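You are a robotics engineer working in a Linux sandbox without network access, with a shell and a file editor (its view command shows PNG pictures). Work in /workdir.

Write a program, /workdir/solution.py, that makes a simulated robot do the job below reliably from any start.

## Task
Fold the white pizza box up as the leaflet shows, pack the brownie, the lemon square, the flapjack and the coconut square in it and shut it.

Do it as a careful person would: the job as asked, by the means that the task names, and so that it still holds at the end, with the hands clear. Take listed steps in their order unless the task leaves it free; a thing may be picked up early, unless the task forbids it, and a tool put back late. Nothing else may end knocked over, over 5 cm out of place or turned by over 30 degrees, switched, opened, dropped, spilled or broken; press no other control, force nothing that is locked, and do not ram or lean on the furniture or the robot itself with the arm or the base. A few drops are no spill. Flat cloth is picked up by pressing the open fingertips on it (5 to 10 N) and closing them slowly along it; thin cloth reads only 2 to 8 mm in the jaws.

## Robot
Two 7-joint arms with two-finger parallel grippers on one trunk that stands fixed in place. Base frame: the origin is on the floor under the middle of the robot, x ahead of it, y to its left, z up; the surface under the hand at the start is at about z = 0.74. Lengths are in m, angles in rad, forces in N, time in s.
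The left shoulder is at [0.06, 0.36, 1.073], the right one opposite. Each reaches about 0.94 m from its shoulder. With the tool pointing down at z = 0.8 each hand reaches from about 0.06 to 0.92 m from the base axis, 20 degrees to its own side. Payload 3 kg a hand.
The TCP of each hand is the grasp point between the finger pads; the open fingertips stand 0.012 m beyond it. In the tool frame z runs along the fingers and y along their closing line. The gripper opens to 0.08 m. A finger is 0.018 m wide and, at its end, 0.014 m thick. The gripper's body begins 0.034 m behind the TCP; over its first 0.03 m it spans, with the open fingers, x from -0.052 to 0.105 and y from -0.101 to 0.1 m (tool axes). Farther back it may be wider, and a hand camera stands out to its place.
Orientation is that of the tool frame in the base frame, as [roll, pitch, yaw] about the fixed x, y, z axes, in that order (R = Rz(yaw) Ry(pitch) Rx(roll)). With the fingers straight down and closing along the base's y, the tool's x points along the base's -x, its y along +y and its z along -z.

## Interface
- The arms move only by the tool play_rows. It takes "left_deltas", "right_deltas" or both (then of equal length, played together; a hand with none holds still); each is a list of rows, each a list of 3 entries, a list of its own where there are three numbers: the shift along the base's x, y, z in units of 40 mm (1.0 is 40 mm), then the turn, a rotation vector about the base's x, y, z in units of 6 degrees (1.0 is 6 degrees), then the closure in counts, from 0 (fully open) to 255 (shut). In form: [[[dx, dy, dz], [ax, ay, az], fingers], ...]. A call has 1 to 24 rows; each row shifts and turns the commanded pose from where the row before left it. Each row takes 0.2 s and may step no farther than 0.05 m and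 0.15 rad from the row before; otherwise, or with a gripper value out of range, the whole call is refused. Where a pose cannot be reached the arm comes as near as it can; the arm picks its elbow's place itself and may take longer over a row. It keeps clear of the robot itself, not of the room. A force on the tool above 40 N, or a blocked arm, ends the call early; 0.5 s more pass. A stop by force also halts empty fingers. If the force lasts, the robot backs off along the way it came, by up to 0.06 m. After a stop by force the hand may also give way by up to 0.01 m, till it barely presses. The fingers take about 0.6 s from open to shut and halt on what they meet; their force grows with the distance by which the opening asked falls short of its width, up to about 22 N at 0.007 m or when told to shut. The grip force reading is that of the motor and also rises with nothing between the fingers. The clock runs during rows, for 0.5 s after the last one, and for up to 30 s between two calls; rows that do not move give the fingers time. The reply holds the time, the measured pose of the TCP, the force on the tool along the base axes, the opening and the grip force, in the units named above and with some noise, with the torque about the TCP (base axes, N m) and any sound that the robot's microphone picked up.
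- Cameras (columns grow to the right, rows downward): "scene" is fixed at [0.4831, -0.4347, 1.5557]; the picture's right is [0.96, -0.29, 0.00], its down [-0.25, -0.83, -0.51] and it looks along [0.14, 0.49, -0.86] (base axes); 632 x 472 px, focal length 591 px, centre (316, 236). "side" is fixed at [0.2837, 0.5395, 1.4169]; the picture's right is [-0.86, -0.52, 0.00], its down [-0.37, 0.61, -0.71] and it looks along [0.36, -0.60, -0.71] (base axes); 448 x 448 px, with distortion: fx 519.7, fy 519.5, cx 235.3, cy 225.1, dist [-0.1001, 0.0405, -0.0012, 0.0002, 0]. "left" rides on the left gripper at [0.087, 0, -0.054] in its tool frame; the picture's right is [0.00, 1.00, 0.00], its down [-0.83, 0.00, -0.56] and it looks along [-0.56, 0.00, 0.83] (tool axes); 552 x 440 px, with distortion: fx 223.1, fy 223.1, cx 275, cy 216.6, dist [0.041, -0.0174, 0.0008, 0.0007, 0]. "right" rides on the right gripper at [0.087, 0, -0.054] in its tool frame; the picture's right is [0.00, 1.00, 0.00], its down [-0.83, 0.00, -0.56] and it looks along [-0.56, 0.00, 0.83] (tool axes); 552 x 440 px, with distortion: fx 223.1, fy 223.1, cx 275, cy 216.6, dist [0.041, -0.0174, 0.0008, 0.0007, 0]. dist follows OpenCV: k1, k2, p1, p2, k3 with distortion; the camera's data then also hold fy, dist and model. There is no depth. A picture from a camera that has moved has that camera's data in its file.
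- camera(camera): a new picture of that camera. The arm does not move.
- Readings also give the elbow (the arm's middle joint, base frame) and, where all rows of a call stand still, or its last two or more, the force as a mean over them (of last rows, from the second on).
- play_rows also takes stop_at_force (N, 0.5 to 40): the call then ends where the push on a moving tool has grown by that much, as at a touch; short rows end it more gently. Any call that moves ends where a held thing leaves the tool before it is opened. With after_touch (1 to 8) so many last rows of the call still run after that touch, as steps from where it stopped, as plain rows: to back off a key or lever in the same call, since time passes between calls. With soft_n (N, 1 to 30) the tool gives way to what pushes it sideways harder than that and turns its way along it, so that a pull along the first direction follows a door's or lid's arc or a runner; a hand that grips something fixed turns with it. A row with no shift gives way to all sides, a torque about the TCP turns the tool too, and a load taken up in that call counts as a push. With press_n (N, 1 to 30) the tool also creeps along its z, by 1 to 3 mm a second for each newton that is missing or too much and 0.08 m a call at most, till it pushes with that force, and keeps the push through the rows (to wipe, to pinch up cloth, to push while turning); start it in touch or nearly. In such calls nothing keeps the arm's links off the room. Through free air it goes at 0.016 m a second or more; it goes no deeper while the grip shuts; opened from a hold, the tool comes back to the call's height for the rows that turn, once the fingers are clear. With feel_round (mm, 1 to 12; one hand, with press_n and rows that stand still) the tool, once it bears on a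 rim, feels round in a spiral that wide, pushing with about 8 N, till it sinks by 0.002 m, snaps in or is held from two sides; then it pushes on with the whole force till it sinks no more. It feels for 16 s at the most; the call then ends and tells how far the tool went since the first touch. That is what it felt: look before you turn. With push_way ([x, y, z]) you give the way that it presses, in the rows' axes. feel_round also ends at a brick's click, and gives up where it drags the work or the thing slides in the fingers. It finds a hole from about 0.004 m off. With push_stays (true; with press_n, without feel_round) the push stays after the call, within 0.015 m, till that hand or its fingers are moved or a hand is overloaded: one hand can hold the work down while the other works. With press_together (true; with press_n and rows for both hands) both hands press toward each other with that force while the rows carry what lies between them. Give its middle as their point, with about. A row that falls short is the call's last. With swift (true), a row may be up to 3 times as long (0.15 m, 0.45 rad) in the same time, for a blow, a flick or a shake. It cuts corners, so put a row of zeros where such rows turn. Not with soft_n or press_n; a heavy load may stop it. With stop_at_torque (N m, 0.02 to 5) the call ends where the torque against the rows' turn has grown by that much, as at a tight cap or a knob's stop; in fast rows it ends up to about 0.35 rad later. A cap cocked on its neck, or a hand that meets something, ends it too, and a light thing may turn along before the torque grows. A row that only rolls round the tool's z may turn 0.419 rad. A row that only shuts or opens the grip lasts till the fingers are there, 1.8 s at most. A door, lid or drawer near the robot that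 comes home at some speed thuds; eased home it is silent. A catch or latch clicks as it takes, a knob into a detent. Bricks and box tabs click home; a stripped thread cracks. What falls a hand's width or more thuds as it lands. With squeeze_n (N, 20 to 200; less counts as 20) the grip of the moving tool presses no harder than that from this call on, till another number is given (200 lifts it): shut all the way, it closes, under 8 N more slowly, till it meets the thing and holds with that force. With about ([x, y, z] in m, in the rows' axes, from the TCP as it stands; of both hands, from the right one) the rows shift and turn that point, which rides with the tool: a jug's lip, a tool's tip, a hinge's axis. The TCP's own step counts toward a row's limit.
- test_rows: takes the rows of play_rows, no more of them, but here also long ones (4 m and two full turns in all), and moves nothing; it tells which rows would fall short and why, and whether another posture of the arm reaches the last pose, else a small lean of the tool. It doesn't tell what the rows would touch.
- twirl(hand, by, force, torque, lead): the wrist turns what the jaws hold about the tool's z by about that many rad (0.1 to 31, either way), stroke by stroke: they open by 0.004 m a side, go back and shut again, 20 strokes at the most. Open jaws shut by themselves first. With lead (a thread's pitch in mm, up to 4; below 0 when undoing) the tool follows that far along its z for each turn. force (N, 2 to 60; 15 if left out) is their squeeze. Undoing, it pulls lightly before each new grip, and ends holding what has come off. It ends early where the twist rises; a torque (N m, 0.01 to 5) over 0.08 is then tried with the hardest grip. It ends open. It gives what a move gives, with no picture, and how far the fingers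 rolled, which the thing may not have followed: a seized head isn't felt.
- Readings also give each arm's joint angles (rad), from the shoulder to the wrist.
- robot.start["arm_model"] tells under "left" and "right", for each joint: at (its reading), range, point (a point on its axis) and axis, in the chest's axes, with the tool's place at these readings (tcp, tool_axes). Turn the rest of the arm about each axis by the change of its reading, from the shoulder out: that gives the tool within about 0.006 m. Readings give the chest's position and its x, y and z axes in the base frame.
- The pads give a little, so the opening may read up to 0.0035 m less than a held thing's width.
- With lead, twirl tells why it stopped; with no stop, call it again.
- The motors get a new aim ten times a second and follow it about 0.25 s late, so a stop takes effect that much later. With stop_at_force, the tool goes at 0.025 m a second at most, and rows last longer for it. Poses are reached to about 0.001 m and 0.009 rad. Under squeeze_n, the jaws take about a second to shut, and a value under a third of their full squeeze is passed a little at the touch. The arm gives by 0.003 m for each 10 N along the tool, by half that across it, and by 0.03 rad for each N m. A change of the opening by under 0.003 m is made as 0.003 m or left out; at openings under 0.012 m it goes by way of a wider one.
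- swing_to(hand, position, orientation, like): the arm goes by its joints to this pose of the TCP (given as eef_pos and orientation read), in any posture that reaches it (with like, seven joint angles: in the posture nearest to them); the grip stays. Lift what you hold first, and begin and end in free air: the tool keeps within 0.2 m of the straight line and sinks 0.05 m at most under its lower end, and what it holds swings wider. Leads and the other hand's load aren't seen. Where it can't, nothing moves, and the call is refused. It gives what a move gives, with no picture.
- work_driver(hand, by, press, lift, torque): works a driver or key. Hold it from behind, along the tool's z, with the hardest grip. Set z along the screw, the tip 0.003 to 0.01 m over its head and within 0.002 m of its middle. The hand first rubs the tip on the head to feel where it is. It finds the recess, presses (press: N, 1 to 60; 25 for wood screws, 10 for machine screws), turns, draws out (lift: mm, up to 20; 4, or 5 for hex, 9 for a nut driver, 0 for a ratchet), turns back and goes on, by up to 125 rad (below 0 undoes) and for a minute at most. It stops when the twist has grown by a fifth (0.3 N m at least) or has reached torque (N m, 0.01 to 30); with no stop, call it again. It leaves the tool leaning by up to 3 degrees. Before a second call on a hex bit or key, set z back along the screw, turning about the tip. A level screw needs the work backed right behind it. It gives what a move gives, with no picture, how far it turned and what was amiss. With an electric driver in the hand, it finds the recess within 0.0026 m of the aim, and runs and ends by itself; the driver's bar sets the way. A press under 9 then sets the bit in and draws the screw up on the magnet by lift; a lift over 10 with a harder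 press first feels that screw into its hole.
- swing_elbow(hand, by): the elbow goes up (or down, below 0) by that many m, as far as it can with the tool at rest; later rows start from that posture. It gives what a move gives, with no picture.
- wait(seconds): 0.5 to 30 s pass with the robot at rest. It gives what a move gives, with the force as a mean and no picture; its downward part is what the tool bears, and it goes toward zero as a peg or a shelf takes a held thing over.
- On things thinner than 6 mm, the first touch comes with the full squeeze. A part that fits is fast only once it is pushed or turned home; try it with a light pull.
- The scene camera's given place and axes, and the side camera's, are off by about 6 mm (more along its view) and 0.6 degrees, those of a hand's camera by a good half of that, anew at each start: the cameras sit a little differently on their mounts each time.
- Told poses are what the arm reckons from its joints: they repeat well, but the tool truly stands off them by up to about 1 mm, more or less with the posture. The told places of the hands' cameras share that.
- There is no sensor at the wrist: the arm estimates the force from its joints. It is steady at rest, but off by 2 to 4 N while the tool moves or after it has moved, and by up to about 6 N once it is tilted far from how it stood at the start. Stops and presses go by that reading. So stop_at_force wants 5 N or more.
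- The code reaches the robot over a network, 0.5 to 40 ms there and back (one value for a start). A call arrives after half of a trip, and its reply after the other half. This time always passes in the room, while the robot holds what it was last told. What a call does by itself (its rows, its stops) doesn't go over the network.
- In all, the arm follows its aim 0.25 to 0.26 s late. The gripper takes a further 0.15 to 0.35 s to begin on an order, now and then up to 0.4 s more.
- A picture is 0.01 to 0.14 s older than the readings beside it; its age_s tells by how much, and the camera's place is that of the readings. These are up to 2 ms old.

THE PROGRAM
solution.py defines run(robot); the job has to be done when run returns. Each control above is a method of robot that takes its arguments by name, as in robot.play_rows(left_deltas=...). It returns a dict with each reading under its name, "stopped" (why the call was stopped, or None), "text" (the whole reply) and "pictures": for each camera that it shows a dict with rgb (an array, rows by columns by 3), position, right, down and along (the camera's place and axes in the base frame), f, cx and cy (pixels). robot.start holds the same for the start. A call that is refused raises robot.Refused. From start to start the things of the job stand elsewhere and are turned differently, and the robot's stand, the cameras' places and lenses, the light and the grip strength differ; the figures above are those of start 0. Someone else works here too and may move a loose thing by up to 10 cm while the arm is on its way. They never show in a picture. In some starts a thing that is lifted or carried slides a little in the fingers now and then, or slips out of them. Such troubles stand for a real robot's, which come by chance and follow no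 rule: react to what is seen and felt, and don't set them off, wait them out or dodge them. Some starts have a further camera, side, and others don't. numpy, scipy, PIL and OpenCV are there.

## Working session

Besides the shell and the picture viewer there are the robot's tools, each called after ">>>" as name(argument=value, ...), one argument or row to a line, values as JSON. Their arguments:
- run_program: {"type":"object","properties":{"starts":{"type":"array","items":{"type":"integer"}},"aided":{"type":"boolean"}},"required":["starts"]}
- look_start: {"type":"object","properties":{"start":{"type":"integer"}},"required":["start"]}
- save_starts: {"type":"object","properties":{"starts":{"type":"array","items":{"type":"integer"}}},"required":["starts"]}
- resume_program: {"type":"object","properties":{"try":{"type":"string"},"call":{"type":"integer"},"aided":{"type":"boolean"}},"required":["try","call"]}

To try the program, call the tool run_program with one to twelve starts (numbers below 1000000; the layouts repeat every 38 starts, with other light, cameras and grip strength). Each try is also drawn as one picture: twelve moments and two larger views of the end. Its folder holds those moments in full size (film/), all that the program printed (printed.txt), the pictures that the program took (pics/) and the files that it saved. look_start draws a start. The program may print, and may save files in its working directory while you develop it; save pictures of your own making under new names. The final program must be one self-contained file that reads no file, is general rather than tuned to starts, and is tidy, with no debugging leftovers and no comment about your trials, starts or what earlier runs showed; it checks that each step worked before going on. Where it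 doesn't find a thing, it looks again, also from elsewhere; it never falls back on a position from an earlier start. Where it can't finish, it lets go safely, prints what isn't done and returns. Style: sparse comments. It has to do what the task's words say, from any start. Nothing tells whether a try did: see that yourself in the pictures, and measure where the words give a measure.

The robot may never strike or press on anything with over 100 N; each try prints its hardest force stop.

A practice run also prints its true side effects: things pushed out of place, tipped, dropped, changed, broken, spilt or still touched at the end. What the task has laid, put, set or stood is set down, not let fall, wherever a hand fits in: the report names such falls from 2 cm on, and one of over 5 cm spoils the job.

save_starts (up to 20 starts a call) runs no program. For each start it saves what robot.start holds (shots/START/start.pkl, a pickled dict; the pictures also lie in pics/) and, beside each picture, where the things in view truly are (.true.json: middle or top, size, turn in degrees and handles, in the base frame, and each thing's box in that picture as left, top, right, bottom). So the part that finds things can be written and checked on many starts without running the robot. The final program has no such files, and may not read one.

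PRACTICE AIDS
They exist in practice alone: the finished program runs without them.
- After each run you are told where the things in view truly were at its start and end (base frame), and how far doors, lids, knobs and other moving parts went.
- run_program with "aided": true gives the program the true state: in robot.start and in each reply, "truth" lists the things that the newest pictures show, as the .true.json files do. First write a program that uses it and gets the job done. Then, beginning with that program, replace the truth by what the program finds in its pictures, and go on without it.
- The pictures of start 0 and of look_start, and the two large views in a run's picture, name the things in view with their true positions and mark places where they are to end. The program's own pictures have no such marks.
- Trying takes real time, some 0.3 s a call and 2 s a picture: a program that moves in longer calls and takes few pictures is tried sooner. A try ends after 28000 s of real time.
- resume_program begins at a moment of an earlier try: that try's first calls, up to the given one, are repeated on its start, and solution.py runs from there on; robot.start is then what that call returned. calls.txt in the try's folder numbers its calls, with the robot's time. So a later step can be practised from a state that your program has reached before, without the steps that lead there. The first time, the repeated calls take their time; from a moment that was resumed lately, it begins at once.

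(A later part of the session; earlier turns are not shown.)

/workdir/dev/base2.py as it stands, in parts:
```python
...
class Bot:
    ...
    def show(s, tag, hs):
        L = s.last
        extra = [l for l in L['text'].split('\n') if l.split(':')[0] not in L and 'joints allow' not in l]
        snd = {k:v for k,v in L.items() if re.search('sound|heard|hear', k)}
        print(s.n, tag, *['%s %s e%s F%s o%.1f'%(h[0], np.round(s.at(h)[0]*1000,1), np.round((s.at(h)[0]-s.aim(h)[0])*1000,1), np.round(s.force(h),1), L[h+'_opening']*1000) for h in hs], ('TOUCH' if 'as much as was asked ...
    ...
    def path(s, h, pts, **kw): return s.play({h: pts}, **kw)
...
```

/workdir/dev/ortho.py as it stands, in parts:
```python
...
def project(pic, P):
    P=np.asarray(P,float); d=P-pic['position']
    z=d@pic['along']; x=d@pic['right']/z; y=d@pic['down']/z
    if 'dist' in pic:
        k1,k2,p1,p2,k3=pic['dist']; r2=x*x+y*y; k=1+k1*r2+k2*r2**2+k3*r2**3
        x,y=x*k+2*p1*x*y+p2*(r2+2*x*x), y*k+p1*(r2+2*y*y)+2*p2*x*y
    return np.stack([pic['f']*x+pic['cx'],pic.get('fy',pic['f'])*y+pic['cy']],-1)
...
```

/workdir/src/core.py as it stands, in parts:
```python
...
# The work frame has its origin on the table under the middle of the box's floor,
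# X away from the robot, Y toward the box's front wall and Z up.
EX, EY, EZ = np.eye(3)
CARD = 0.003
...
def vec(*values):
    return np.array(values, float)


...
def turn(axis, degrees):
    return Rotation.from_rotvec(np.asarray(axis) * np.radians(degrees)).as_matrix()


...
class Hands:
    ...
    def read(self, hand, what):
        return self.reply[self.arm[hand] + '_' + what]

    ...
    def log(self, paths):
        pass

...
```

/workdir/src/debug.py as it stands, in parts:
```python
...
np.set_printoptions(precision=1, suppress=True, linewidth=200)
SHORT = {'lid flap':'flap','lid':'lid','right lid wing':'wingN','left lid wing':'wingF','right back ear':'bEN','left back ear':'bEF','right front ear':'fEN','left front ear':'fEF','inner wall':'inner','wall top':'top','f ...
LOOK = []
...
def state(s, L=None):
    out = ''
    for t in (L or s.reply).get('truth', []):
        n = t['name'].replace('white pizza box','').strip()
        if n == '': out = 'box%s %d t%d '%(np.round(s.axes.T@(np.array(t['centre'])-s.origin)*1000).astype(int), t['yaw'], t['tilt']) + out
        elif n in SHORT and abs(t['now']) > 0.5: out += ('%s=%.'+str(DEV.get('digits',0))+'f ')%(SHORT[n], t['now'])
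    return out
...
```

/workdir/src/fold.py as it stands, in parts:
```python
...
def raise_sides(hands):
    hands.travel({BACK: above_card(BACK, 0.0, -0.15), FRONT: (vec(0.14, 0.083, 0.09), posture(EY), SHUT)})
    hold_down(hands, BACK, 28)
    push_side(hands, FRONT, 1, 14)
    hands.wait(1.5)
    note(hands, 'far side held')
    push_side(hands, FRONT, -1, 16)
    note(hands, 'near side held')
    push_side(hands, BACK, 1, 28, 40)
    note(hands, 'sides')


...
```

```bash
cd /workdir; cat dev/ortho.py | head -40; python3 - <<'EOF'
import pickle,cv2,numpy as np
S=pickle.load(open('/workdir/runs/049_start9/shots.pkl','rb'))
print([(s['tag'],s['cam']) for s in S], S[0]['pic'].keys())
ims=[cv2.rotate(s['pic']['rgb'][...,::-1],cv2.ROTATE_180) for s in S if s['cam']!='scene']
cv2.imwrite('/workdir/pics/v.png',np.vstack([np.hstack(ims[0::2]),np.hstack(ims[1::2])]))
EOF
```

```text
import pickle, numpy as np, cv2
def project(pic, P):
    P=np.asarray(P,float); d=P-pic['position']
    z=d@pic['along']; x=d@pic['right']/z; y=d@pic['down']/z
    if 'dist' in pic:
        k1,k2,p1,p2,k3=pic['dist']; r2=x*x+y*y; k=1+k1*r2+k2*r2**2+k3*r2**3
        x,y=x*k+2*p1*x*y+p2*(r2+2*x*x), y*k+p1*(r2+2*y*y)+2*p2*x*y
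    return np.stack([pic['f']*x+pic['cx'],pic.get('fy',pic['f'])*y+pic['cy']],-1)
def ortho(pic,c,yaw,z,us,vs):
    a=np.radians(yaw); U,V=np.meshgrid(us,vs,indexing='ij')
    P=np.stack([c[0]+np.cos(a)*U-np.sin(a)*V,c[1]+np.sin(a)*U+np.cos(a)*V,np.full_like(U,z)],-1)
    m=project(pic,P).astype(np.float32)
    return cv2.remap(pic['rgb'],m[...,0],m[...,1],cv2.INTER_CUBIC)
if __name__=='__main__':
    pics=pickle.load(open('runs/003_start0/pics.pkl','rb'))
    s=0.00025
    us=np.arange(-0.14,0.14,s)
    out=[]
    for pic,vs in ((pics[8],np.arange(-0.2,0.16,s)),(pics[7],np.arange(0.0,0.36,s))):
        im=ortho(pic,[0.602,0.075],169,0.743,us,vs)
        im=cv2.convertScaleAbs(im,alpha=1.8,beta=-80)[:,:,::-1].copy()
        for u in np.arange(-0.14,0.14,0.02):
            i=int(round((u-us[0])/s)); cv2.putText(im,'%d'%round(u*1000),(0,i),0,0.5,(0,0,255),1)
            for v in np.arange(-0.2,0.36,0.02):
                j=int(round((v-vs[0])/s)); cv2.circle(im,(j,i),1,(0,0,255),-1)
                if abs(u+0.14)<1e-6: cv2.putText(im,'%d'%round(v*1000),(j,15),0,0.5,(0,0,255),1)
        out.append(im)
    cv2.imwrite('pics/o1.png',out[0]); cv2.imwrite('pics/o2.png',out[1])
[('survey', 'left'), ('survey', 'right'), ('survey', 'scene'), ('outer', 'left'), ('outer', 'right'), ('flat', 'left'), ('flat', 'right')] dict_keys(['position', 'right', 'down', 'along', 'f', 'cx', 'cy', 'fy', 'dist', 'model', 'age_s', 'rgb'])
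```

View /workdir/pics/v.png

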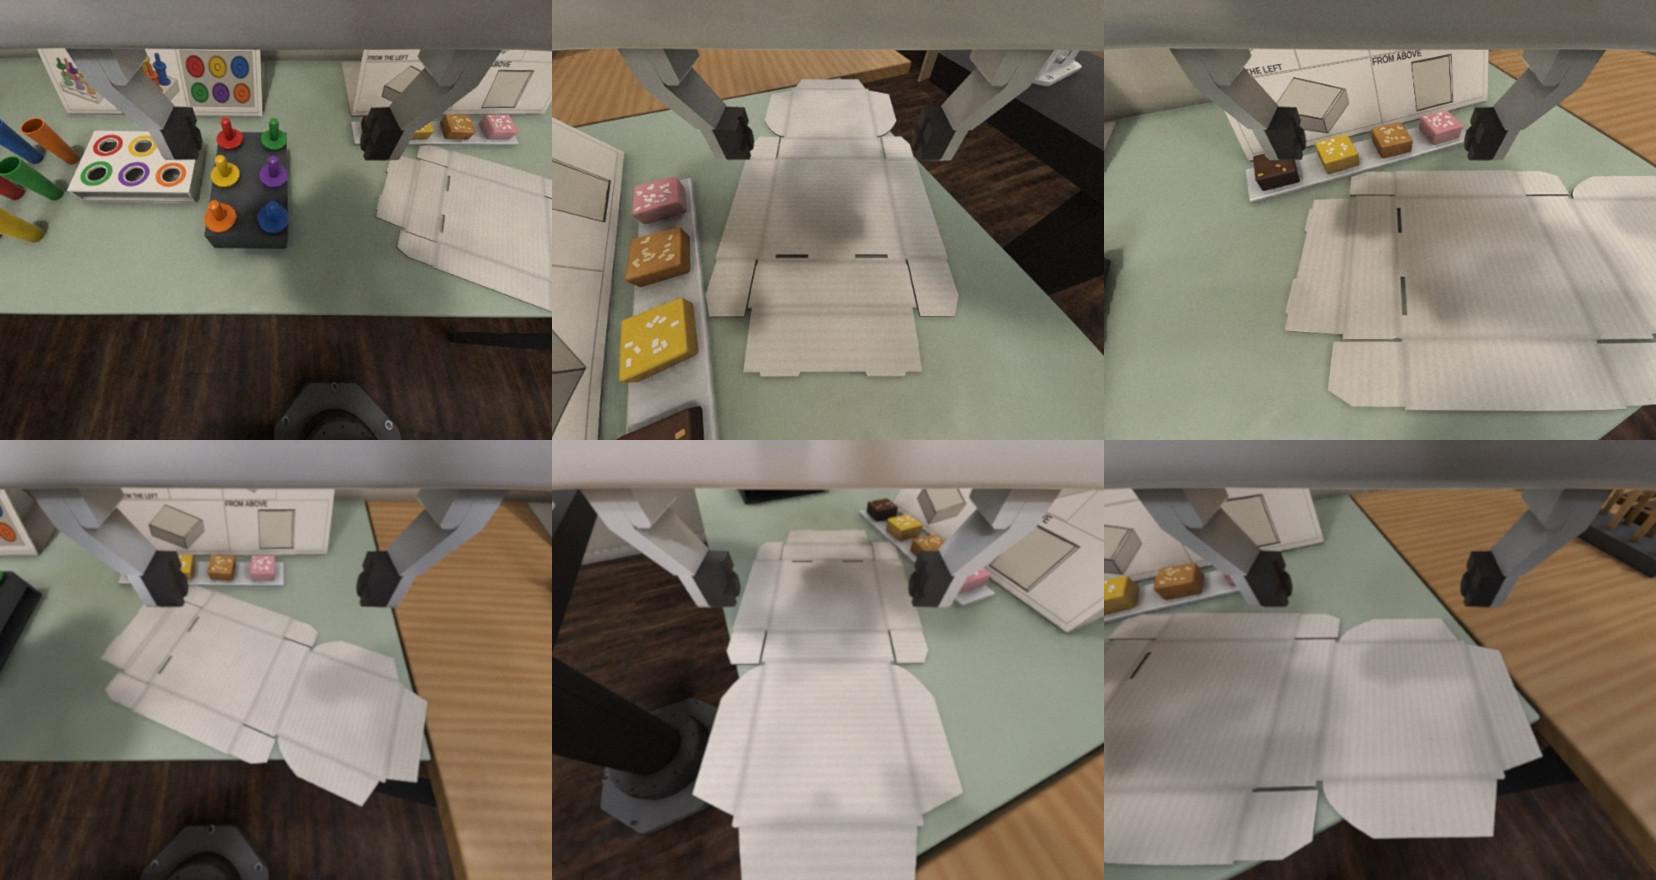

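```bash
cd /workdir
python3 - <<'EOF'
import pickle,cv2,numpy as np,sys
sys.path.insert(0,'dev'); from ortho import project
out=[]
for st,L in ((9,(.563,.227)),(25,(.613,.227))):
    S=pickle.load(open(f'/workdir/runs/049_start{st}/shots.pkl','rb'))
    row=[]
    xs=np.arange(.36,-.2,-.002)+L[0]; ys=np.arange(.15,-.95,-.002)+L[1]
    X,Y=np.meshgrid(xs,ys,indexing='ij'); P=np.stack([X,Y,np.full_like(X,.74)],-1)
    for s in S[:3]:
        m=project(s['pic'],P).astype(np.float32)
        im=cv2.remap(s['pic']['rgb'],m[...,0],m[...,1],cv2.INTER_LINEAR)[...,::-1].copy()
        for x in np.arange(-.2,.36,.1):
            i=int(round((.36-x)/.002)); cv2.putText(im,'%.1f'%x,(0,i),0,.4,(0,0,255),1)
            for y in np.arange(-.9,.15,.1):
                j=int(round((.15-y)/.002)); cv2.circle(im,(j,i),1,(0,0,255),-1); cv2.putText(im,'%.1f'%y,(j-12,10),0,.4,(0,0,255),1)
        row.append(im)
    out.append(np.hstack(row))
cv2.imwrite('pics/v.png',np.vstack(out))
EOF
```

```text
(no output)
```

View /workdir/pics/v.png

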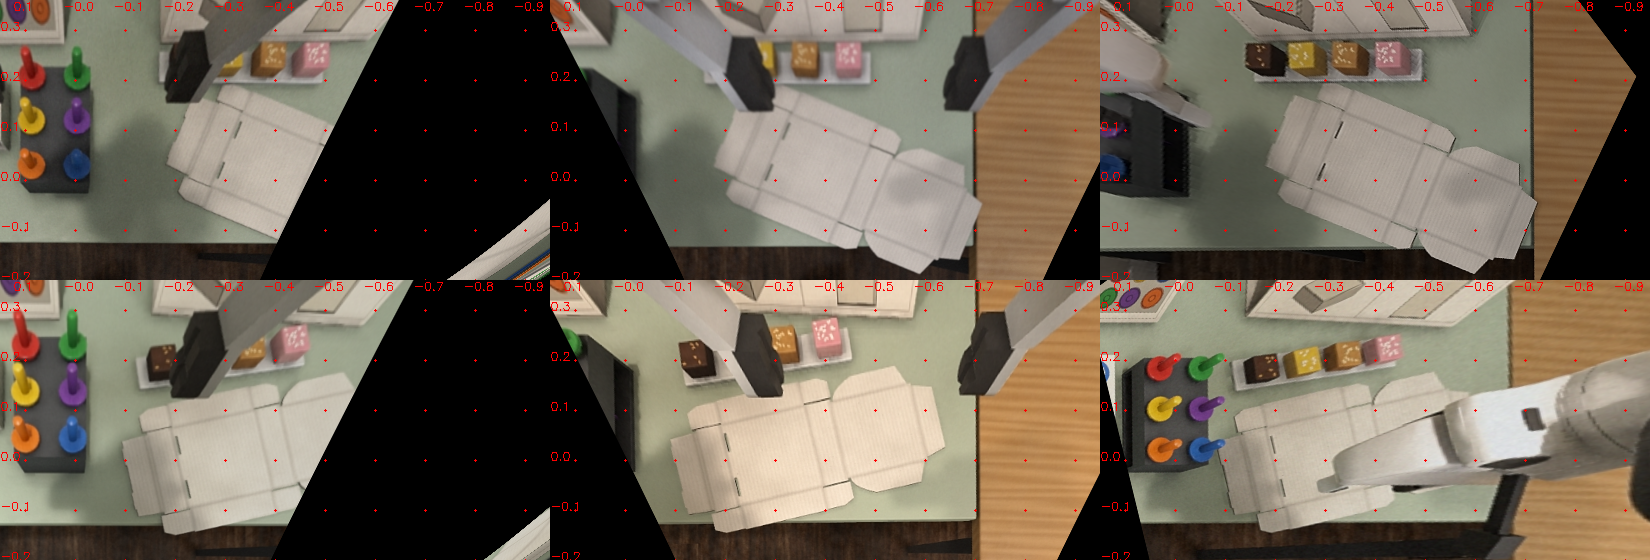

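```bash
cd /workdir; python3 - <<'EOF'
import pickle,cv2,numpy as np
S=pickle.load(open('/workdir/runs/049_start25/shots.pkl','rb'))
ims=[cv2.rotate(s['pic']['rgb'][...,::-1],cv2.ROTATE_180) for s in S[-2:]]
import glob
fs=sorted(glob.glob('runs/048_start29/pics/*left.png'))
ims+= [cv2.rotate(cv2.imread(f),cv2.ROTATE_180) for f in fs[-2:]]
ims=[cv2.resize(i[40:],None,fx=1.4,fy=1.4,interpolation=cv2.INTER_CUBIC) for i in ims]
cv2.imwrite('/workdir/pics/v.png',np.vstack([np.hstack(ims[:2]),np.hstack(ims[2:])]))
EOF
```

```text
(no output)
```

View /workdir/pics/v.png

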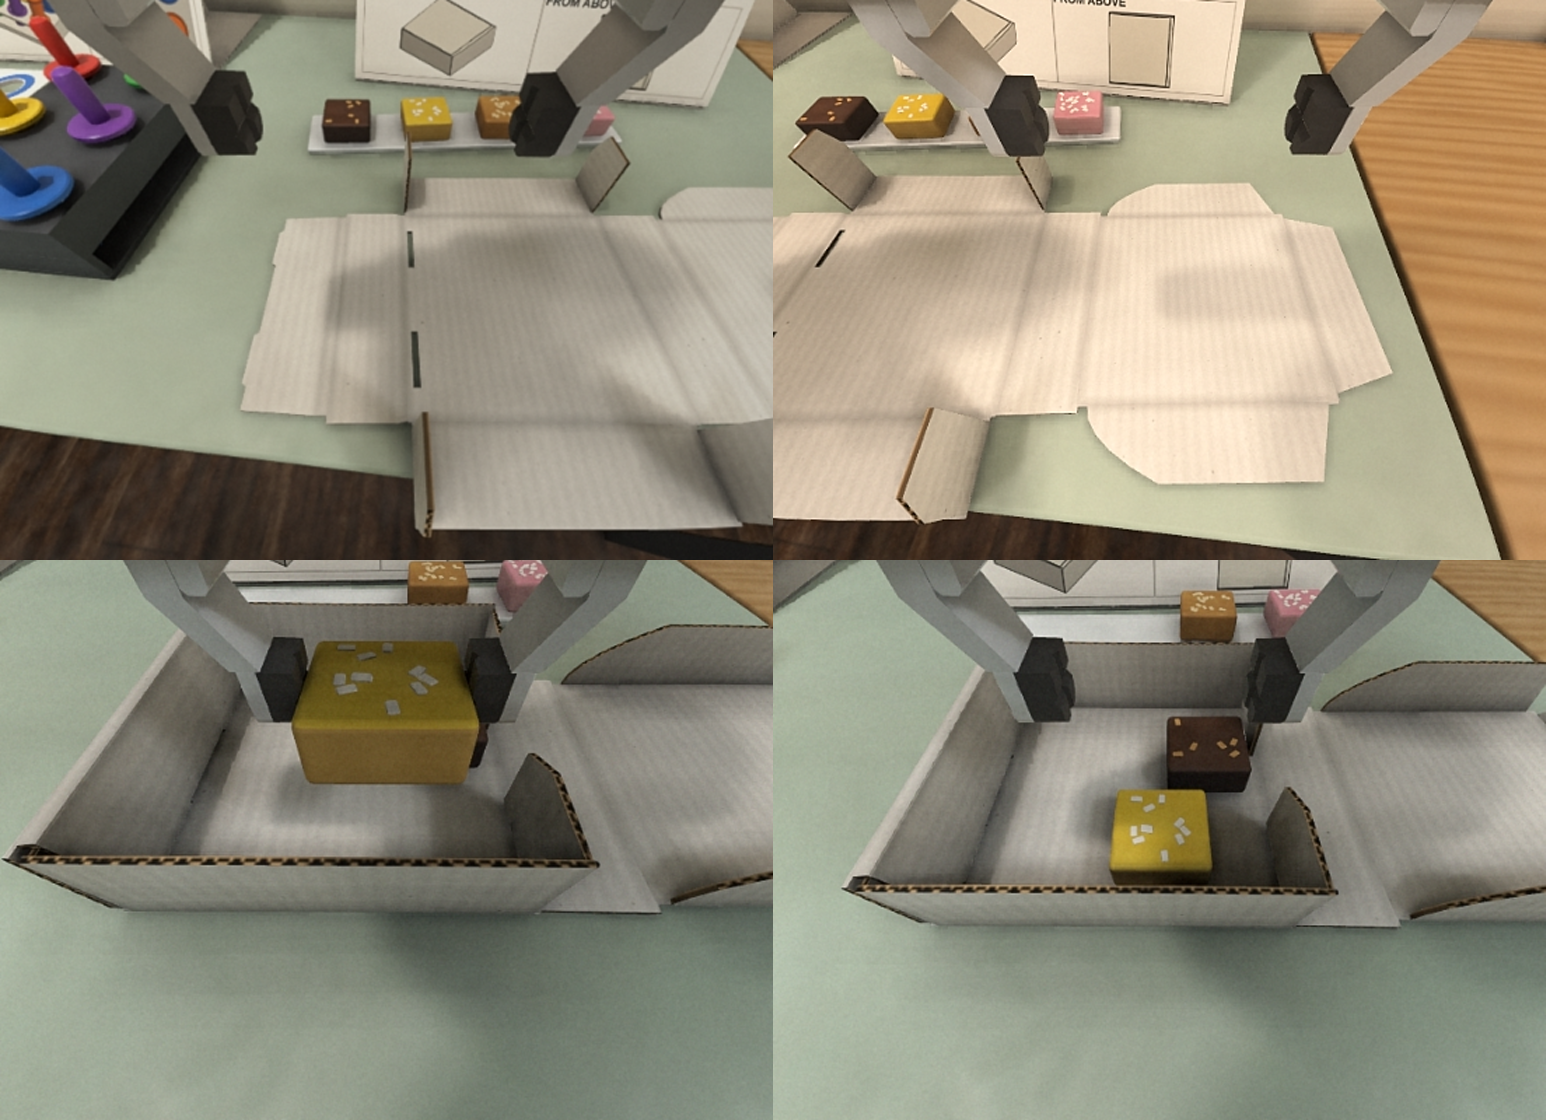

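```bash
cd /workdir; cat > src/see.py <<'EOF'


TABLE = 0.74


def blank_panels():
    """Name: (parent, point of the crease, direction when flat, convex outline) for each panel."""
    def band(half, first, last):
        return [(-half, first), (half, first), (half, last), (-half, last)]

    panels = {'floor': (None, (0, 0), EY, band(0.0817, -0.0867, 0.0867)),
              'front': ('floor', (0, 0.0867), EY, band(0.0817, 0.0867, 0.1347)),
              'top': ('front', (0, 0.1347), EY, band(0.078, 0.1347, 0.1413)),
              'inner': ('top', (0, 0.1413), EY, band(0.078, 0.1413, 0.1865)),
              'back': ('floor', (0, -0.0867), -EY, band(0.0817, -0.0867, -0.1347)),
              'lid': ('back', (0, -0.1347), -EY, band(0.077, -0.1347, -0.2976)),
              'flap': ('lid', (0, -0.2976), -EY, [(-0.072, -0.2976), (0.072, -0.2976), (0.061, -0.3376), (-0.061, -0.3376)])}
    for where, side in (('near', -1), ('far', 1)):
        parts = {'side': ('floor', (0.0817, 0), side * EX, [(0.0817, -0.083), (0.1297, -0.083), (0.1297, 0.083), (0.0817, 0.083)]),
                 'front ear': (where + ' side', (0, 0.083), EY,
                               [(0.0845, 0.083), (0.128, 0.083), (0.128, 0.123), (0.118, 0.1425), (0.0845, 0.1425)]),
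                 'back ear': (where + ' side', (0, -0.083), -EY,
                              [(0.0845, -0.083), (0.128, -0.083), (0.128, -0.119), (0.118, -0.138), (0.0845, -0.138)]),
                 'wing': ('lid', (0.077, 0), side * EX,
                          [(0.077, -0.139), (0.094, -0.147), (0.1015, -0.157), (0.117, -0.184), (0.117, -0.276), (0.077, -0.290)])}
        for name, (parent, crease, out, outline) in parts.items():
            panels[f'{where} {name}'] = parent, (side * crease[0], crease[1]), out, [(side * x, y) for x, y in outline]
    return panels


class Blank:
    """The shape of the box, with points spread along the edges of its panels."""

    def __init__(self):
        self.panels = blank_panels()
        self.names = list(self.panels)
        self.bounds, points, normals, owners = [], [], [], []
        for index, (*_, outline) in enumerate(self.panels.values()):
            corners = np.column_stack([outline, np.full(len(outline), CARD / 2)])
            bounds = []
            for first, last in zip(corners, np.roll(corners, -1, 0)):
                length = np.linalg.norm(last - first)
                normal = np.cross(last - first, EZ) / length
                normal *= np.sign(normal @ (first - corners.mean(0)))
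                bounds.append((*normal, normal @ first))
                count = int(length / 0.007)
                points += [first + (last - first) * (part + 0.5) / count for part in range(count)]
                normals += [normal] * count
                owners += [index] * count
            self.bounds.append(np.array(bounds))
        self.points, self.normals, self.owners = np.array(points), np.array(normals), np.array(owners)
        self.cut = ~self.covers(self.points + 0.001 * self.normals)
        self.rim = ~self.covers(self.points + 0.005 * self.normals)

    def covers(self, points, margin=0.0):
        return np.any([(points @ bounds[:, :3].T < bounds[:, 3] + margin).all(-1) for bounds in self.bounds], 0)

    def fold(self, angles):
        """The turn and shift of each panel."""
        placed = {None: (np.eye(3), np.zeros(3))}
        for name, (parent, crease, out, _) in self.panels.items():
            spin, shift = placed[parent]
            if angles.get(name):
                own, crease = turn(vec(out[1], -out[0], 0), angles[name]), vec(*crease, CARD / 2)
                spin, shift = spin @ own, shift + spin @ (crease - own @ crease)
            placed[name] = spin, shift
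        return [np.array([placed[name][part] for name in self.names]) for part in (0, 1)]

    def first_hit(self, folded, eye, points):
        """How far along the way from the eye to each point the nearest panel lies."""
        nearest = np.full(len(points), np.inf)
        for spin, shift, bounds in zip(*folded, self.bounds):
            start, ways = (eye - shift) @ spin, (points - eye) @ spin
            parts = (CARD / 2 - start[2]) / np.where(np.abs(ways[:, 2]) > 1e-9, ways[:, 2], 1e-9)
            inside = ((start + parts[:, None] * ways) @ bounds[:, :3].T < bounds[:, 3]).all(1)
            nearest = np.where(inside & (parts > 0), np.minimum(nearest, parts), nearest)
        return nearest

    def place(self, folded, picked, points):
        owners = self.owners[picked]
        return np.einsum('nij,nj->ni', folded[0][owners], points) + folded[1][owners]

    def edges(self, folded, eye):
        """The edge points that show as card against something else: indices, and places when flat."""
        spins = folded[0][self.owners]
        points = self.place(folded, slice(None), self.points)
        outward, sight = np.einsum('nij,nj->ni', spins, self.normals), eye - points
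        sight /= np.linalg.norm(sight, axis=1)[:, None]
        facing = (spins[:, :, 2] * sight).sum(1)
        face = points + CARD / 2 * np.sign(facing)[:, None] * spins[:, :, 2]
        shown = (self.first_hit(folded, eye, points - 0.001 * outward) > 0.99) & (np.abs(facing) > 0.2)
        brown = self.cut & ((outward * sight).sum(1) > 0.5) & (points[:, 2] > 0.008)
        free = np.isinf(self.first_hit(folded, eye, face + 0.005 * outward)) & (self.cut | (points[:, 2] > 0.008))
        picked = np.flatnonzero(shown & (brown | free))
        return picked, self.points[picked] + CARD / 2 * np.sign(facing[picked])[:, None] * EZ


BLANK = Blank()


def frame(place, mirrored):
    """The axes and origin of the work frame for a box at (x, y, yaw)."""
    return turn(EZ, place[2]) @ np.diag([1.0, -1.0 if mirrored else 1.0, 1.0]), vec(*place[:2], TABLE)


def sample(image, pixels):
    columns, rows = np.moveaxis(pixels, -1, 0)
    return ndimage.map_coordinates(image, [rows, columns], order=1, mode='nearest')


class View:
    """A picture of a hand camera, taken with the jaws open."""

    def __init__(self, picture, arm, mount):
        self.picture, self.arm = picture, arm
        self.told = np.column_stack([picture[key] for key in ('right', 'down', 'along')])
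        self.set_mount(mount)
        red, green, blue = np.moveaxis(np.log(cv2.GaussianBlur(picture['rgb'].astype(np.float32), (0, 0), 0.7) + 4), 2, 0)
        self.colours = np.dstack([green - red, green - blue, (red + green + blue) / 3])
        self.white = np.minimum(np.minimum(red, green), blue)
        self.clear = np.ones(red.shape, np.float32)
        for x, z in FINGER_SHAPES:
            pass
        self.card = None

    def set_mount(self, mount):
        self.eye = np.array(self.picture['position']) + self.told @ mount[:3]
        self.axes = self.told @ Rotation.from_rotvec(mount[3:]).as_matrix()

    def project(self, points):
        x, y, depth = np.moveaxis((points - self.eye) @ self.axes, -1, 0)
        x, y = (np.clip(value / np.maximum(depth, 0.01), -1.6, 1.6) for value in (x, y))
        k1, k2, p1, p2, k3 = self.picture.get('dist', np.zeros(5))
        square = x * x + y * y
        scale = 1 + square * (k1 + square * (k2 + square * k3))
        x, y = x * scale + 2 * p1 * x * y + p2 * (square + 2 * x * x), y * scale + p1 * (square + 2 * y * y) + 2 * p2 * x * y
        return np.stack([self.picture['f'] * x + self.picture['cx'],
                         self.picture.get('fy', self.picture['f']) * y + self.picture['cy']], -1)

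    def shows(self, pixels):
        return sample(self.clear, pixels) > 0.99

    def learn_card(self, points):
        """Takes the card's colour from these points, and marks the pixels that have it."""
        pixels = self.project(points)
        pixels = pixels[self.shows(pixels)]
        self.tone = np.array([np.median(sample(self.colours[..., part], pixels)) for part in range(3)])
        off = self.colours - self.tone
        self.card = np.clip(1.15 - np.hypot(off[..., 0], 0.7 * off[..., 1]) / 0.14, 0, 1) * np.clip((off[..., 2] + 1.2) / 0.5, 0, 1)
EOF
python3 - <<'EOF'
import pickle,cv2,numpy as np
ims=[]
for st in (9,25,28):
    S=pickle.load(open(f'/workdir/runs/049_start{st}/shots.pkl','rb'))
    for s in S[-2:]:
        p=s['pic']; print(st,s['cam'],p['f'],p['fy'],p['cx'],p['cy'],p['dist'],p['rgb'].shape,p['right'])
EOF
python3 - <<'EOF'
import pickle,cv2,numpy as np
S=pickle.load(open('/workdir/runs/049_start25/shots.pkl','rb'))
im=cv2.resize(S[-1]['pic']['rgb'][250:,:,::-1],None,fx=2,fy=2)
for x in range(0,552,50): cv2.line(im,(2*x,0),(2*x,380),(0,0,255),1); cv2.putText(im,str(x),(2*x+2,12),0,.4,(0,0,255),1)
for y in range(250,440,25): cv2.line(im,(0,2*y-500),(1104,2*y-500),(0,0,255),1); cv2.putText(im,str(y),(2,2*y-488),0,.4,(0,0,255),1)
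cv2.imwrite('/workdir/pics/v.png',im)
EOF
```

```text
9 left 223.1 223.1 275.0 216.6 [ 0.041  -0.0174  0.0008  0.0007  0.    ] (440, 552, 3) [0.3862 0.9225 0.0012]
9 right 223.1 223.1 275.0 216.6 [ 0.041  -0.0174  0.0008  0.0007  0.    ] (440, 552, 3) [ 0.3959  0.9183 -0.0021]
25 left 223.1 223.1 275.0 216.6 [ 0.041  -0.0174  0.0008  0.0007  0.    ] (440, 552, 3) [-0.1062  0.9943 -0.0017]
25 right 223.1 223.1 275.0 216.6 [ 0.041  -0.0174  0.0008  0.0007  0.    ] (440, 552, 3) [-0.1001  0.9949 -0.0011]
28 right 223.1 223.1 275.0 216.6 [ 0.041  -0.0174  0.0008  0.0007  0.    ] (440, 552, 3) [0.0504 0.9987 0.0028]
28 left 223.1 223.1 275.0 216.6 [ 0.041  -0.0174  0.0008  0.0007  0.    ] (440, 552, 3) [ 0.0498  0.9988 -0.004 ]
```

View /workdir/pics/v.png

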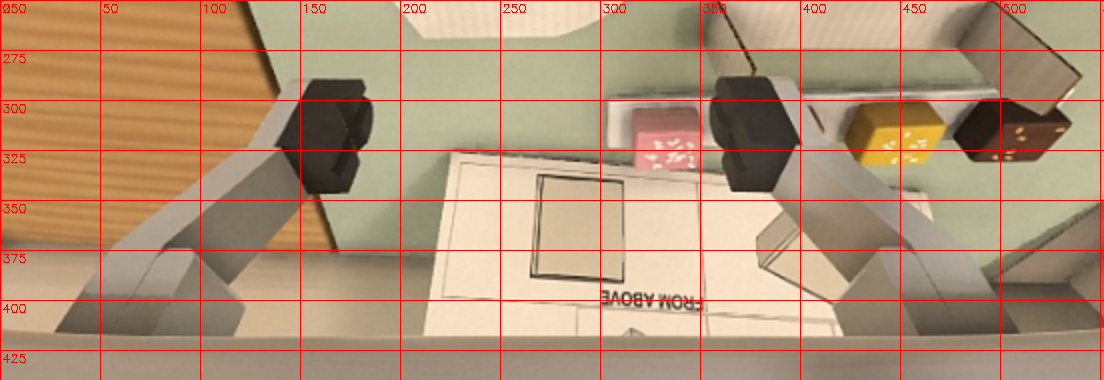

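```bash
cd /workdir; python3 - <<'EOF'
s=open('src/see.py').read()
s=s.replace('''    """A picture of a hand camera, taken with the jaws open."""

    def __init__(self, picture, arm, mount):''','''    """A picture of a hand camera."""

    def __init__(self, picture, arm, mount, opening=0.08):''')
s=s.replace('''        self.white = np.minimum(np.minimum(red, green), blue)
        self.clear = np.ones(red.shape, np.float32)
        for x, z in FINGER_SHAPES:
            pass
        self.card = None
''','''        self.pale = np.minimum(np.minimum(red, green), blue) - (green - red)
        rows, columns = np.indices(red.shape)
        x, y = np.abs(columns - picture['cx']) / picture['f'], (rows - picture['cy']) / picture['f']
        self.clear = (y < np.where(x > (opening / 2 - 0.005) / 0.105, 0.27, 0.82)).astype(np.float32)
        self.clear[:4] = self.clear[:, :4] = self.clear[:, -4:] = 0
        self.tone = self.card = None
''')
s+='''

STEP = 0.004
GRID = np.stack(np.meshgrid(np.arange(0.1, 1.2, STEP), np.arange(-0.95, 0.95, STEP), indexing='ij'), -1)


def plan_view(view, image, height=0.0):
    """The image as laid out on a level plane, with NaN where the view doesn't show it."""
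    pixels = view.project(np.dstack([GRID, np.full(GRID.shape[:2], TABLE + height)]))
    return np.where(view.shows(pixels), sample(image, pixels), np.nan)


class Box:
    """Where the box is and how far its creases are folded, as the pictures show."""

    def __init__(self):
        self.place, self.mirrored = vec(0.6, 0, 0), False
        self.angles = dict.fromkeys(BLANK.names[1:], 0.0)
        self.mounts = {'left': np.zeros(6), 'right': np.zeros(6)}

    def to_base(self, points, place=None):
        axes, origin = frame(self.place if place is None else place, self.mirrored)
        return origin + points @ axes.T

    def to_work(self, points):
        axes, origin = frame(self.place, self.mirrored)
        return (points - origin) @ axes

    def search(self, views, yaws, mirrorings):
        """Tries the box's outline all over the table."""
        plans = [ndimage.uniform_filter(np.nan_to_num(plan, nan=-1e3), 2)
                 for plan in (plan_view(view, view.pale) for view in views)]
        first, size = np.round((vec(0.4, -0.5) - GRID[0, 0]) / STEP).astype(int), (100, 250)
        folded, best = BLANK.fold(self.angles), -np.inf
        outlines = []
        for view in views:
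            eye = self.to_work(view.eye)
            picked, flat = BLANK.edges(folded, eye)
            picked, flat = picked[BLANK.rim[picked]][::2], flat[BLANK.rim[picked]][::2]
            pair = np.array([BLANK.place(folded, picked, flat + off * BLANK.normals[picked]) for off in (-0.007, 0.007)])
            outlines.append(eye + (pair - eye) * eye[2] / (eye[2] - pair[..., 2:]))
        for mirrored in mirrorings:
            for yaw in yaws:
                score = np.zeros(size)
                for plan, outline in zip(plans, outlines):
                    cells = first + np.round((outline @ frame((0, 0, yaw), mirrored)[0].T)[..., :2] / STEP).astype(int)
                    for pair in cells.transpose(1, 0, 2):
                        inside, outside = (plan[row:row + size[0], column:column + size[1]] for row, column in pair)
                        if inside.shape == outside.shape == size:
                            score += np.clip(inside - outside, -0.3, 0.3) * (np.minimum(inside, outside) > 0)
                if score.max() > best:
                    best, cell = score.max(), first + np.unravel_index(score.argmax(), size)
                    self.place, self.mirrored = vec(*GRID[tuple(cell)], yaw), mirrored

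    def learn_card(self, views):
        spots = np.array([(x, y, CARD) for x in np.linspace(-0.06, 0.06, 7) for y in np.linspace(-0.27, 0.07, 18)])
        for view in views:
            view.learn_card(self.to_base(spots if self.angles['back'] < 20 else spots[spots[:, 1] > -0.07] + 0.047 * EZ))

    def edges(self, view, folded):
        """The edge points that a view should show, with their pixels and outward normals."""
        picked, flat = BLANK.edges(folded, self.to_work(view.eye))
        normals = BLANK.normals[picked]
        pixels, along, out = (view.project(self.to_base(BLANK.place(folded, picked, flat + off)))
                              for off in (0, 0.001 * np.cross(normals, EZ), 0.001 * normals))
        across = (along - pixels)[:, ::-1] * vec(1, -1)
        across *= (np.sign((across * (out - pixels)).sum(1)) / (np.linalg.norm(across, axis=1) + 1e-9))[:, None]
        shown = view.shows(pixels)
        return picked[shown], flat[shown], pixels[shown], across[shown]

    def contrast(self, views, angles):
        """For each edge point that should show, how clearly it does."""
        folded, found = BLANK.fold(angles), []
        for view in views:
            pixels, across = self.edges(view, folded)[2:]
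            inside, outside = ([sample(view.card, pixels + side * off * across) for off in (1.5, 3)] for side in (-1, 1))
            found.append(np.max(inside, 0) - np.min(outside, 0))
        return np.concatenate(found)

    def scan(self, views, options):
        """Takes the one of these sets of angles that fits best."""
        self.angles.update(max(options, key=lambda option: (self.contrast(views, {**self.angles, **option}) - 0.4).sum()))

    def refine(self, views, reach, calibrate=False):
        """Draws the model onto the nearest edges; tells what share of it then lies on one."""
        folded, matches, expected = BLANK.fold(self.angles), [], 0
        offsets = np.arange(-reach - 1, reach + 1.1, 0.5)
        for view in views:
            picked, flat, pixels, across = self.edges(view, folded)
            profile = sample(view.card, pixels[:, None] + offsets[:, None] * across[:, None])
            drop, middles = profile[:, :-4] - profile[:, 4:], offsets[2:-2]
            peak = middles[(drop * (1 - 0.4 * np.abs(middles) / reach)).argmax(1)]
            weights = np.maximum(drop, 0) ** 2 * (np.abs(middles - peak[:, None]) < 1.6) + 1e-9
            good = drop.max(1) > 0.3
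            targets = pixels + (weights @ middles / weights.sum(1))[:, None] * across
            matches.append((view, picked[good], flat[good], targets[good], across[good]))
            expected += len(picked)
        names = list(self.angles)
        mounts = list(self.mounts) if calibrate else []
        start = np.concatenate([self.place, list(self.angles.values()), *[self.mounts[arm] for arm in mounts]])
        spread = np.concatenate([[0.02, 0.02, 6], [2.0 if angle > 5 else 0.15 for angle in self.angles.values()],
                                 *[[0.002] * 3 + [0.004] * 3 for _ in mounts]])
        prior = np.concatenate([self.place, [angle * (angle > 5) for angle in self.angles.values()], np.zeros(6 * len(mounts))])

        def misses(steps):
            values = prior + steps * spread
            self.place, self.angles = values[:3], dict(zip(names, values[3:]))
            self.mounts.update(zip(mounts, values[3 + len(names):].reshape(-1, 6)))
            folded, out = BLANK.fold(self.angles), []
            for view, picked, flat, targets, across in matches:
                if calibrate:
                    view.set_mount(self.mounts[view.arm])
                out.append(((view.project(self.to_base(BLANK.place(folded, picked, flat))) - targets) * across).sum(1))
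            return np.concatenate(out)

        def robust(steps):
            off, scale = misses(steps), max(reach / 6, 0.5)
            return np.concatenate([np.sign(off) * np.sqrt(np.log1p((off / scale) ** 2)), steps])

        fit = optimize.least_squares(robust, (start - prior) / spread, max_nfev=8)
        return (np.abs(misses(fit.x)) < 1.5).sum() / max(expected, 1)
'''
open('src/see.py','w').write(s)
EOF
cat > dev/vis.py <<'EOF'
import pickle,time,sys,glob
exec(open('/workdir/src/core.py').read()+open('/workdir/src/see.py').read())
np.set_printoptions(precision=1,suppress=True,linewidth=200)
NAMES={'lid flap':'flap','lid':'lid','right lid wing':'near wing','left lid wing':'far wing','right back ear':'near back ear','left back ear':'far back ear','right front ear':'near front ear','left front ear':'far front ear','inner wall':'inner','wall top':'top','front wall':'front','back wall':'back','right side':'near side','left side':'far side'}
def truth_of(shots):
    T={}
    for s in shots:
        for t in s['truth']: T[t['name']]=t
    b=T['white pizza box']; yaw=(b['yaw']+360)%360-180; m=abs(yaw)>90
    A={}
    for n,t in T.items():
        k=NAMES.get(n.replace('white pizza box ',''))
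        if k and m: k=k.replace('near','#').replace('far','near').replace('#','far')
        if k: A[k]=t['now']
    return vec(*b['centre'][:2],b['yaw'] if m else yaw),m,A,T
def draw(box,views,fn='/workdir/pics/v.png',k=1.5,card=False,cols=2):
    ims=[]
    for v in views:
        im=np.dstack([v.card*255]*3).astype(np.uint8) if card else v.picture['rgb'][...,::-1]
        im=cv2.resize(im,None,fx=k,fy=k,interpolation=cv2.INTER_CUBIC)
        for p in box.edges(v,BLANK.fold(box.angles))[2]: cv2.circle(im,tuple(np.round(((p+.5)*k-.5)*8).astype(int)),8,(0,0,255),-1,cv2.LINE_AA,3)
        ims.append(cv2.rotate(im,cv2.ROTATE_180)[int(60*k):])
    while len(ims)%cols: ims.append(ims[0]*0)
    cv2.imwrite(fn,np.vstack([np.hstack(ims[i:i+cols]) for i in range(0,len(ims),cols)]))
def calibrated(S):
    box=Box(); S0=[s for s in S[:7] if s['cam']!='scene']
    V=[View(s['pic'],s['cam'],box.mounts[s['cam']]) for s in S0]
    t=time.time(); box.search(V[:2],np.arange(-90,90,3),(False,True)); coarse=box.place.copy(); t1=time.time()-t
    box.learn_card(V)
    q=[box.refine(V[:2],8),box.refine(V,14,True),box.refine(V,6,True),box.refine(V,3,True)]
    tp,m,A,T=truth_of(S[:7])
    print('coarse',(coarse-tp)*[1e3,1e3,1],'fine',(box.place-tp)*[1e3,1e3,1],m==box.mirrored,np.round(np.array(q)*100),'t %.1f %.1f'%(t1,time.time()-t-t1),[ (v*[1e3,1e3,1e3,57,57,57]) for v in box.mounts.values()])
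    return box,V
EOF
python3 - <<'EOF'
exec(open('/workdir/dev/vis.py').read())
for st in (4,2,28,9,25):
    S=pickle.load(open(f'/workdir/runs/049_start{st}/shots.pkl','rb'))
    box,V=calibrated(S)
draw(box,V[2:],card=True,k=1.3)
EOF
```

```text
coarse [ 7.  8. -1.] fine [-1.2  1.7 -0.1] True [50. 72. 74. 75.] t 1.7 0.9 [array([-6.2, -0.7,  1.7,  0.1,  0.1, -0.2]), array([-0.4, -2. , -0.7,  0.1,  0.2, -0.2])]
coarse [-2.  3.  0.] fine [-0.1  1.  -0.2] True [77. 77. 84. 85.] t 1.7 0.8 [array([-1.7,  0.6,  3.6, -0.1,  0.1, -0.5]), array([ 0.4,  4.1,  5. , -0.3,  0.1, -0.3])]
coarse [4. 2. 0.] fine [ 0.8 -0.4 -0.2] True [66. 76. 80. 80.] t 1.6 0.7 [array([ 0.4,  0.1, -3.1,  0. ,  0.2, -0.3]), array([ 0. , -3.2, -4.7, -0.2, -0. , -0.6])]
coarse [-4.  5. -1.] fine [-0.8  0.7  0.5] True [68. 63. 74. 74.] t 1.5 0.8 [array([ 1.3, -1.6, -8.7, -0.2,  0.2, -0.3]), array([-1.9,  3.9,  1.1, -0.3, -0.1, -0.1])]
coarse [ 7.  2. -1.] fine [-1.   2.7 -0.4] True [41. 63. 68. 69.] t 1.5 0.8 [array([ 0. , -0.9,  3.1, -0.1, -0.2, -0.2]), array([ 5.5, -3.7, -1.1,  0.2, -0.4,  0.3])]
```

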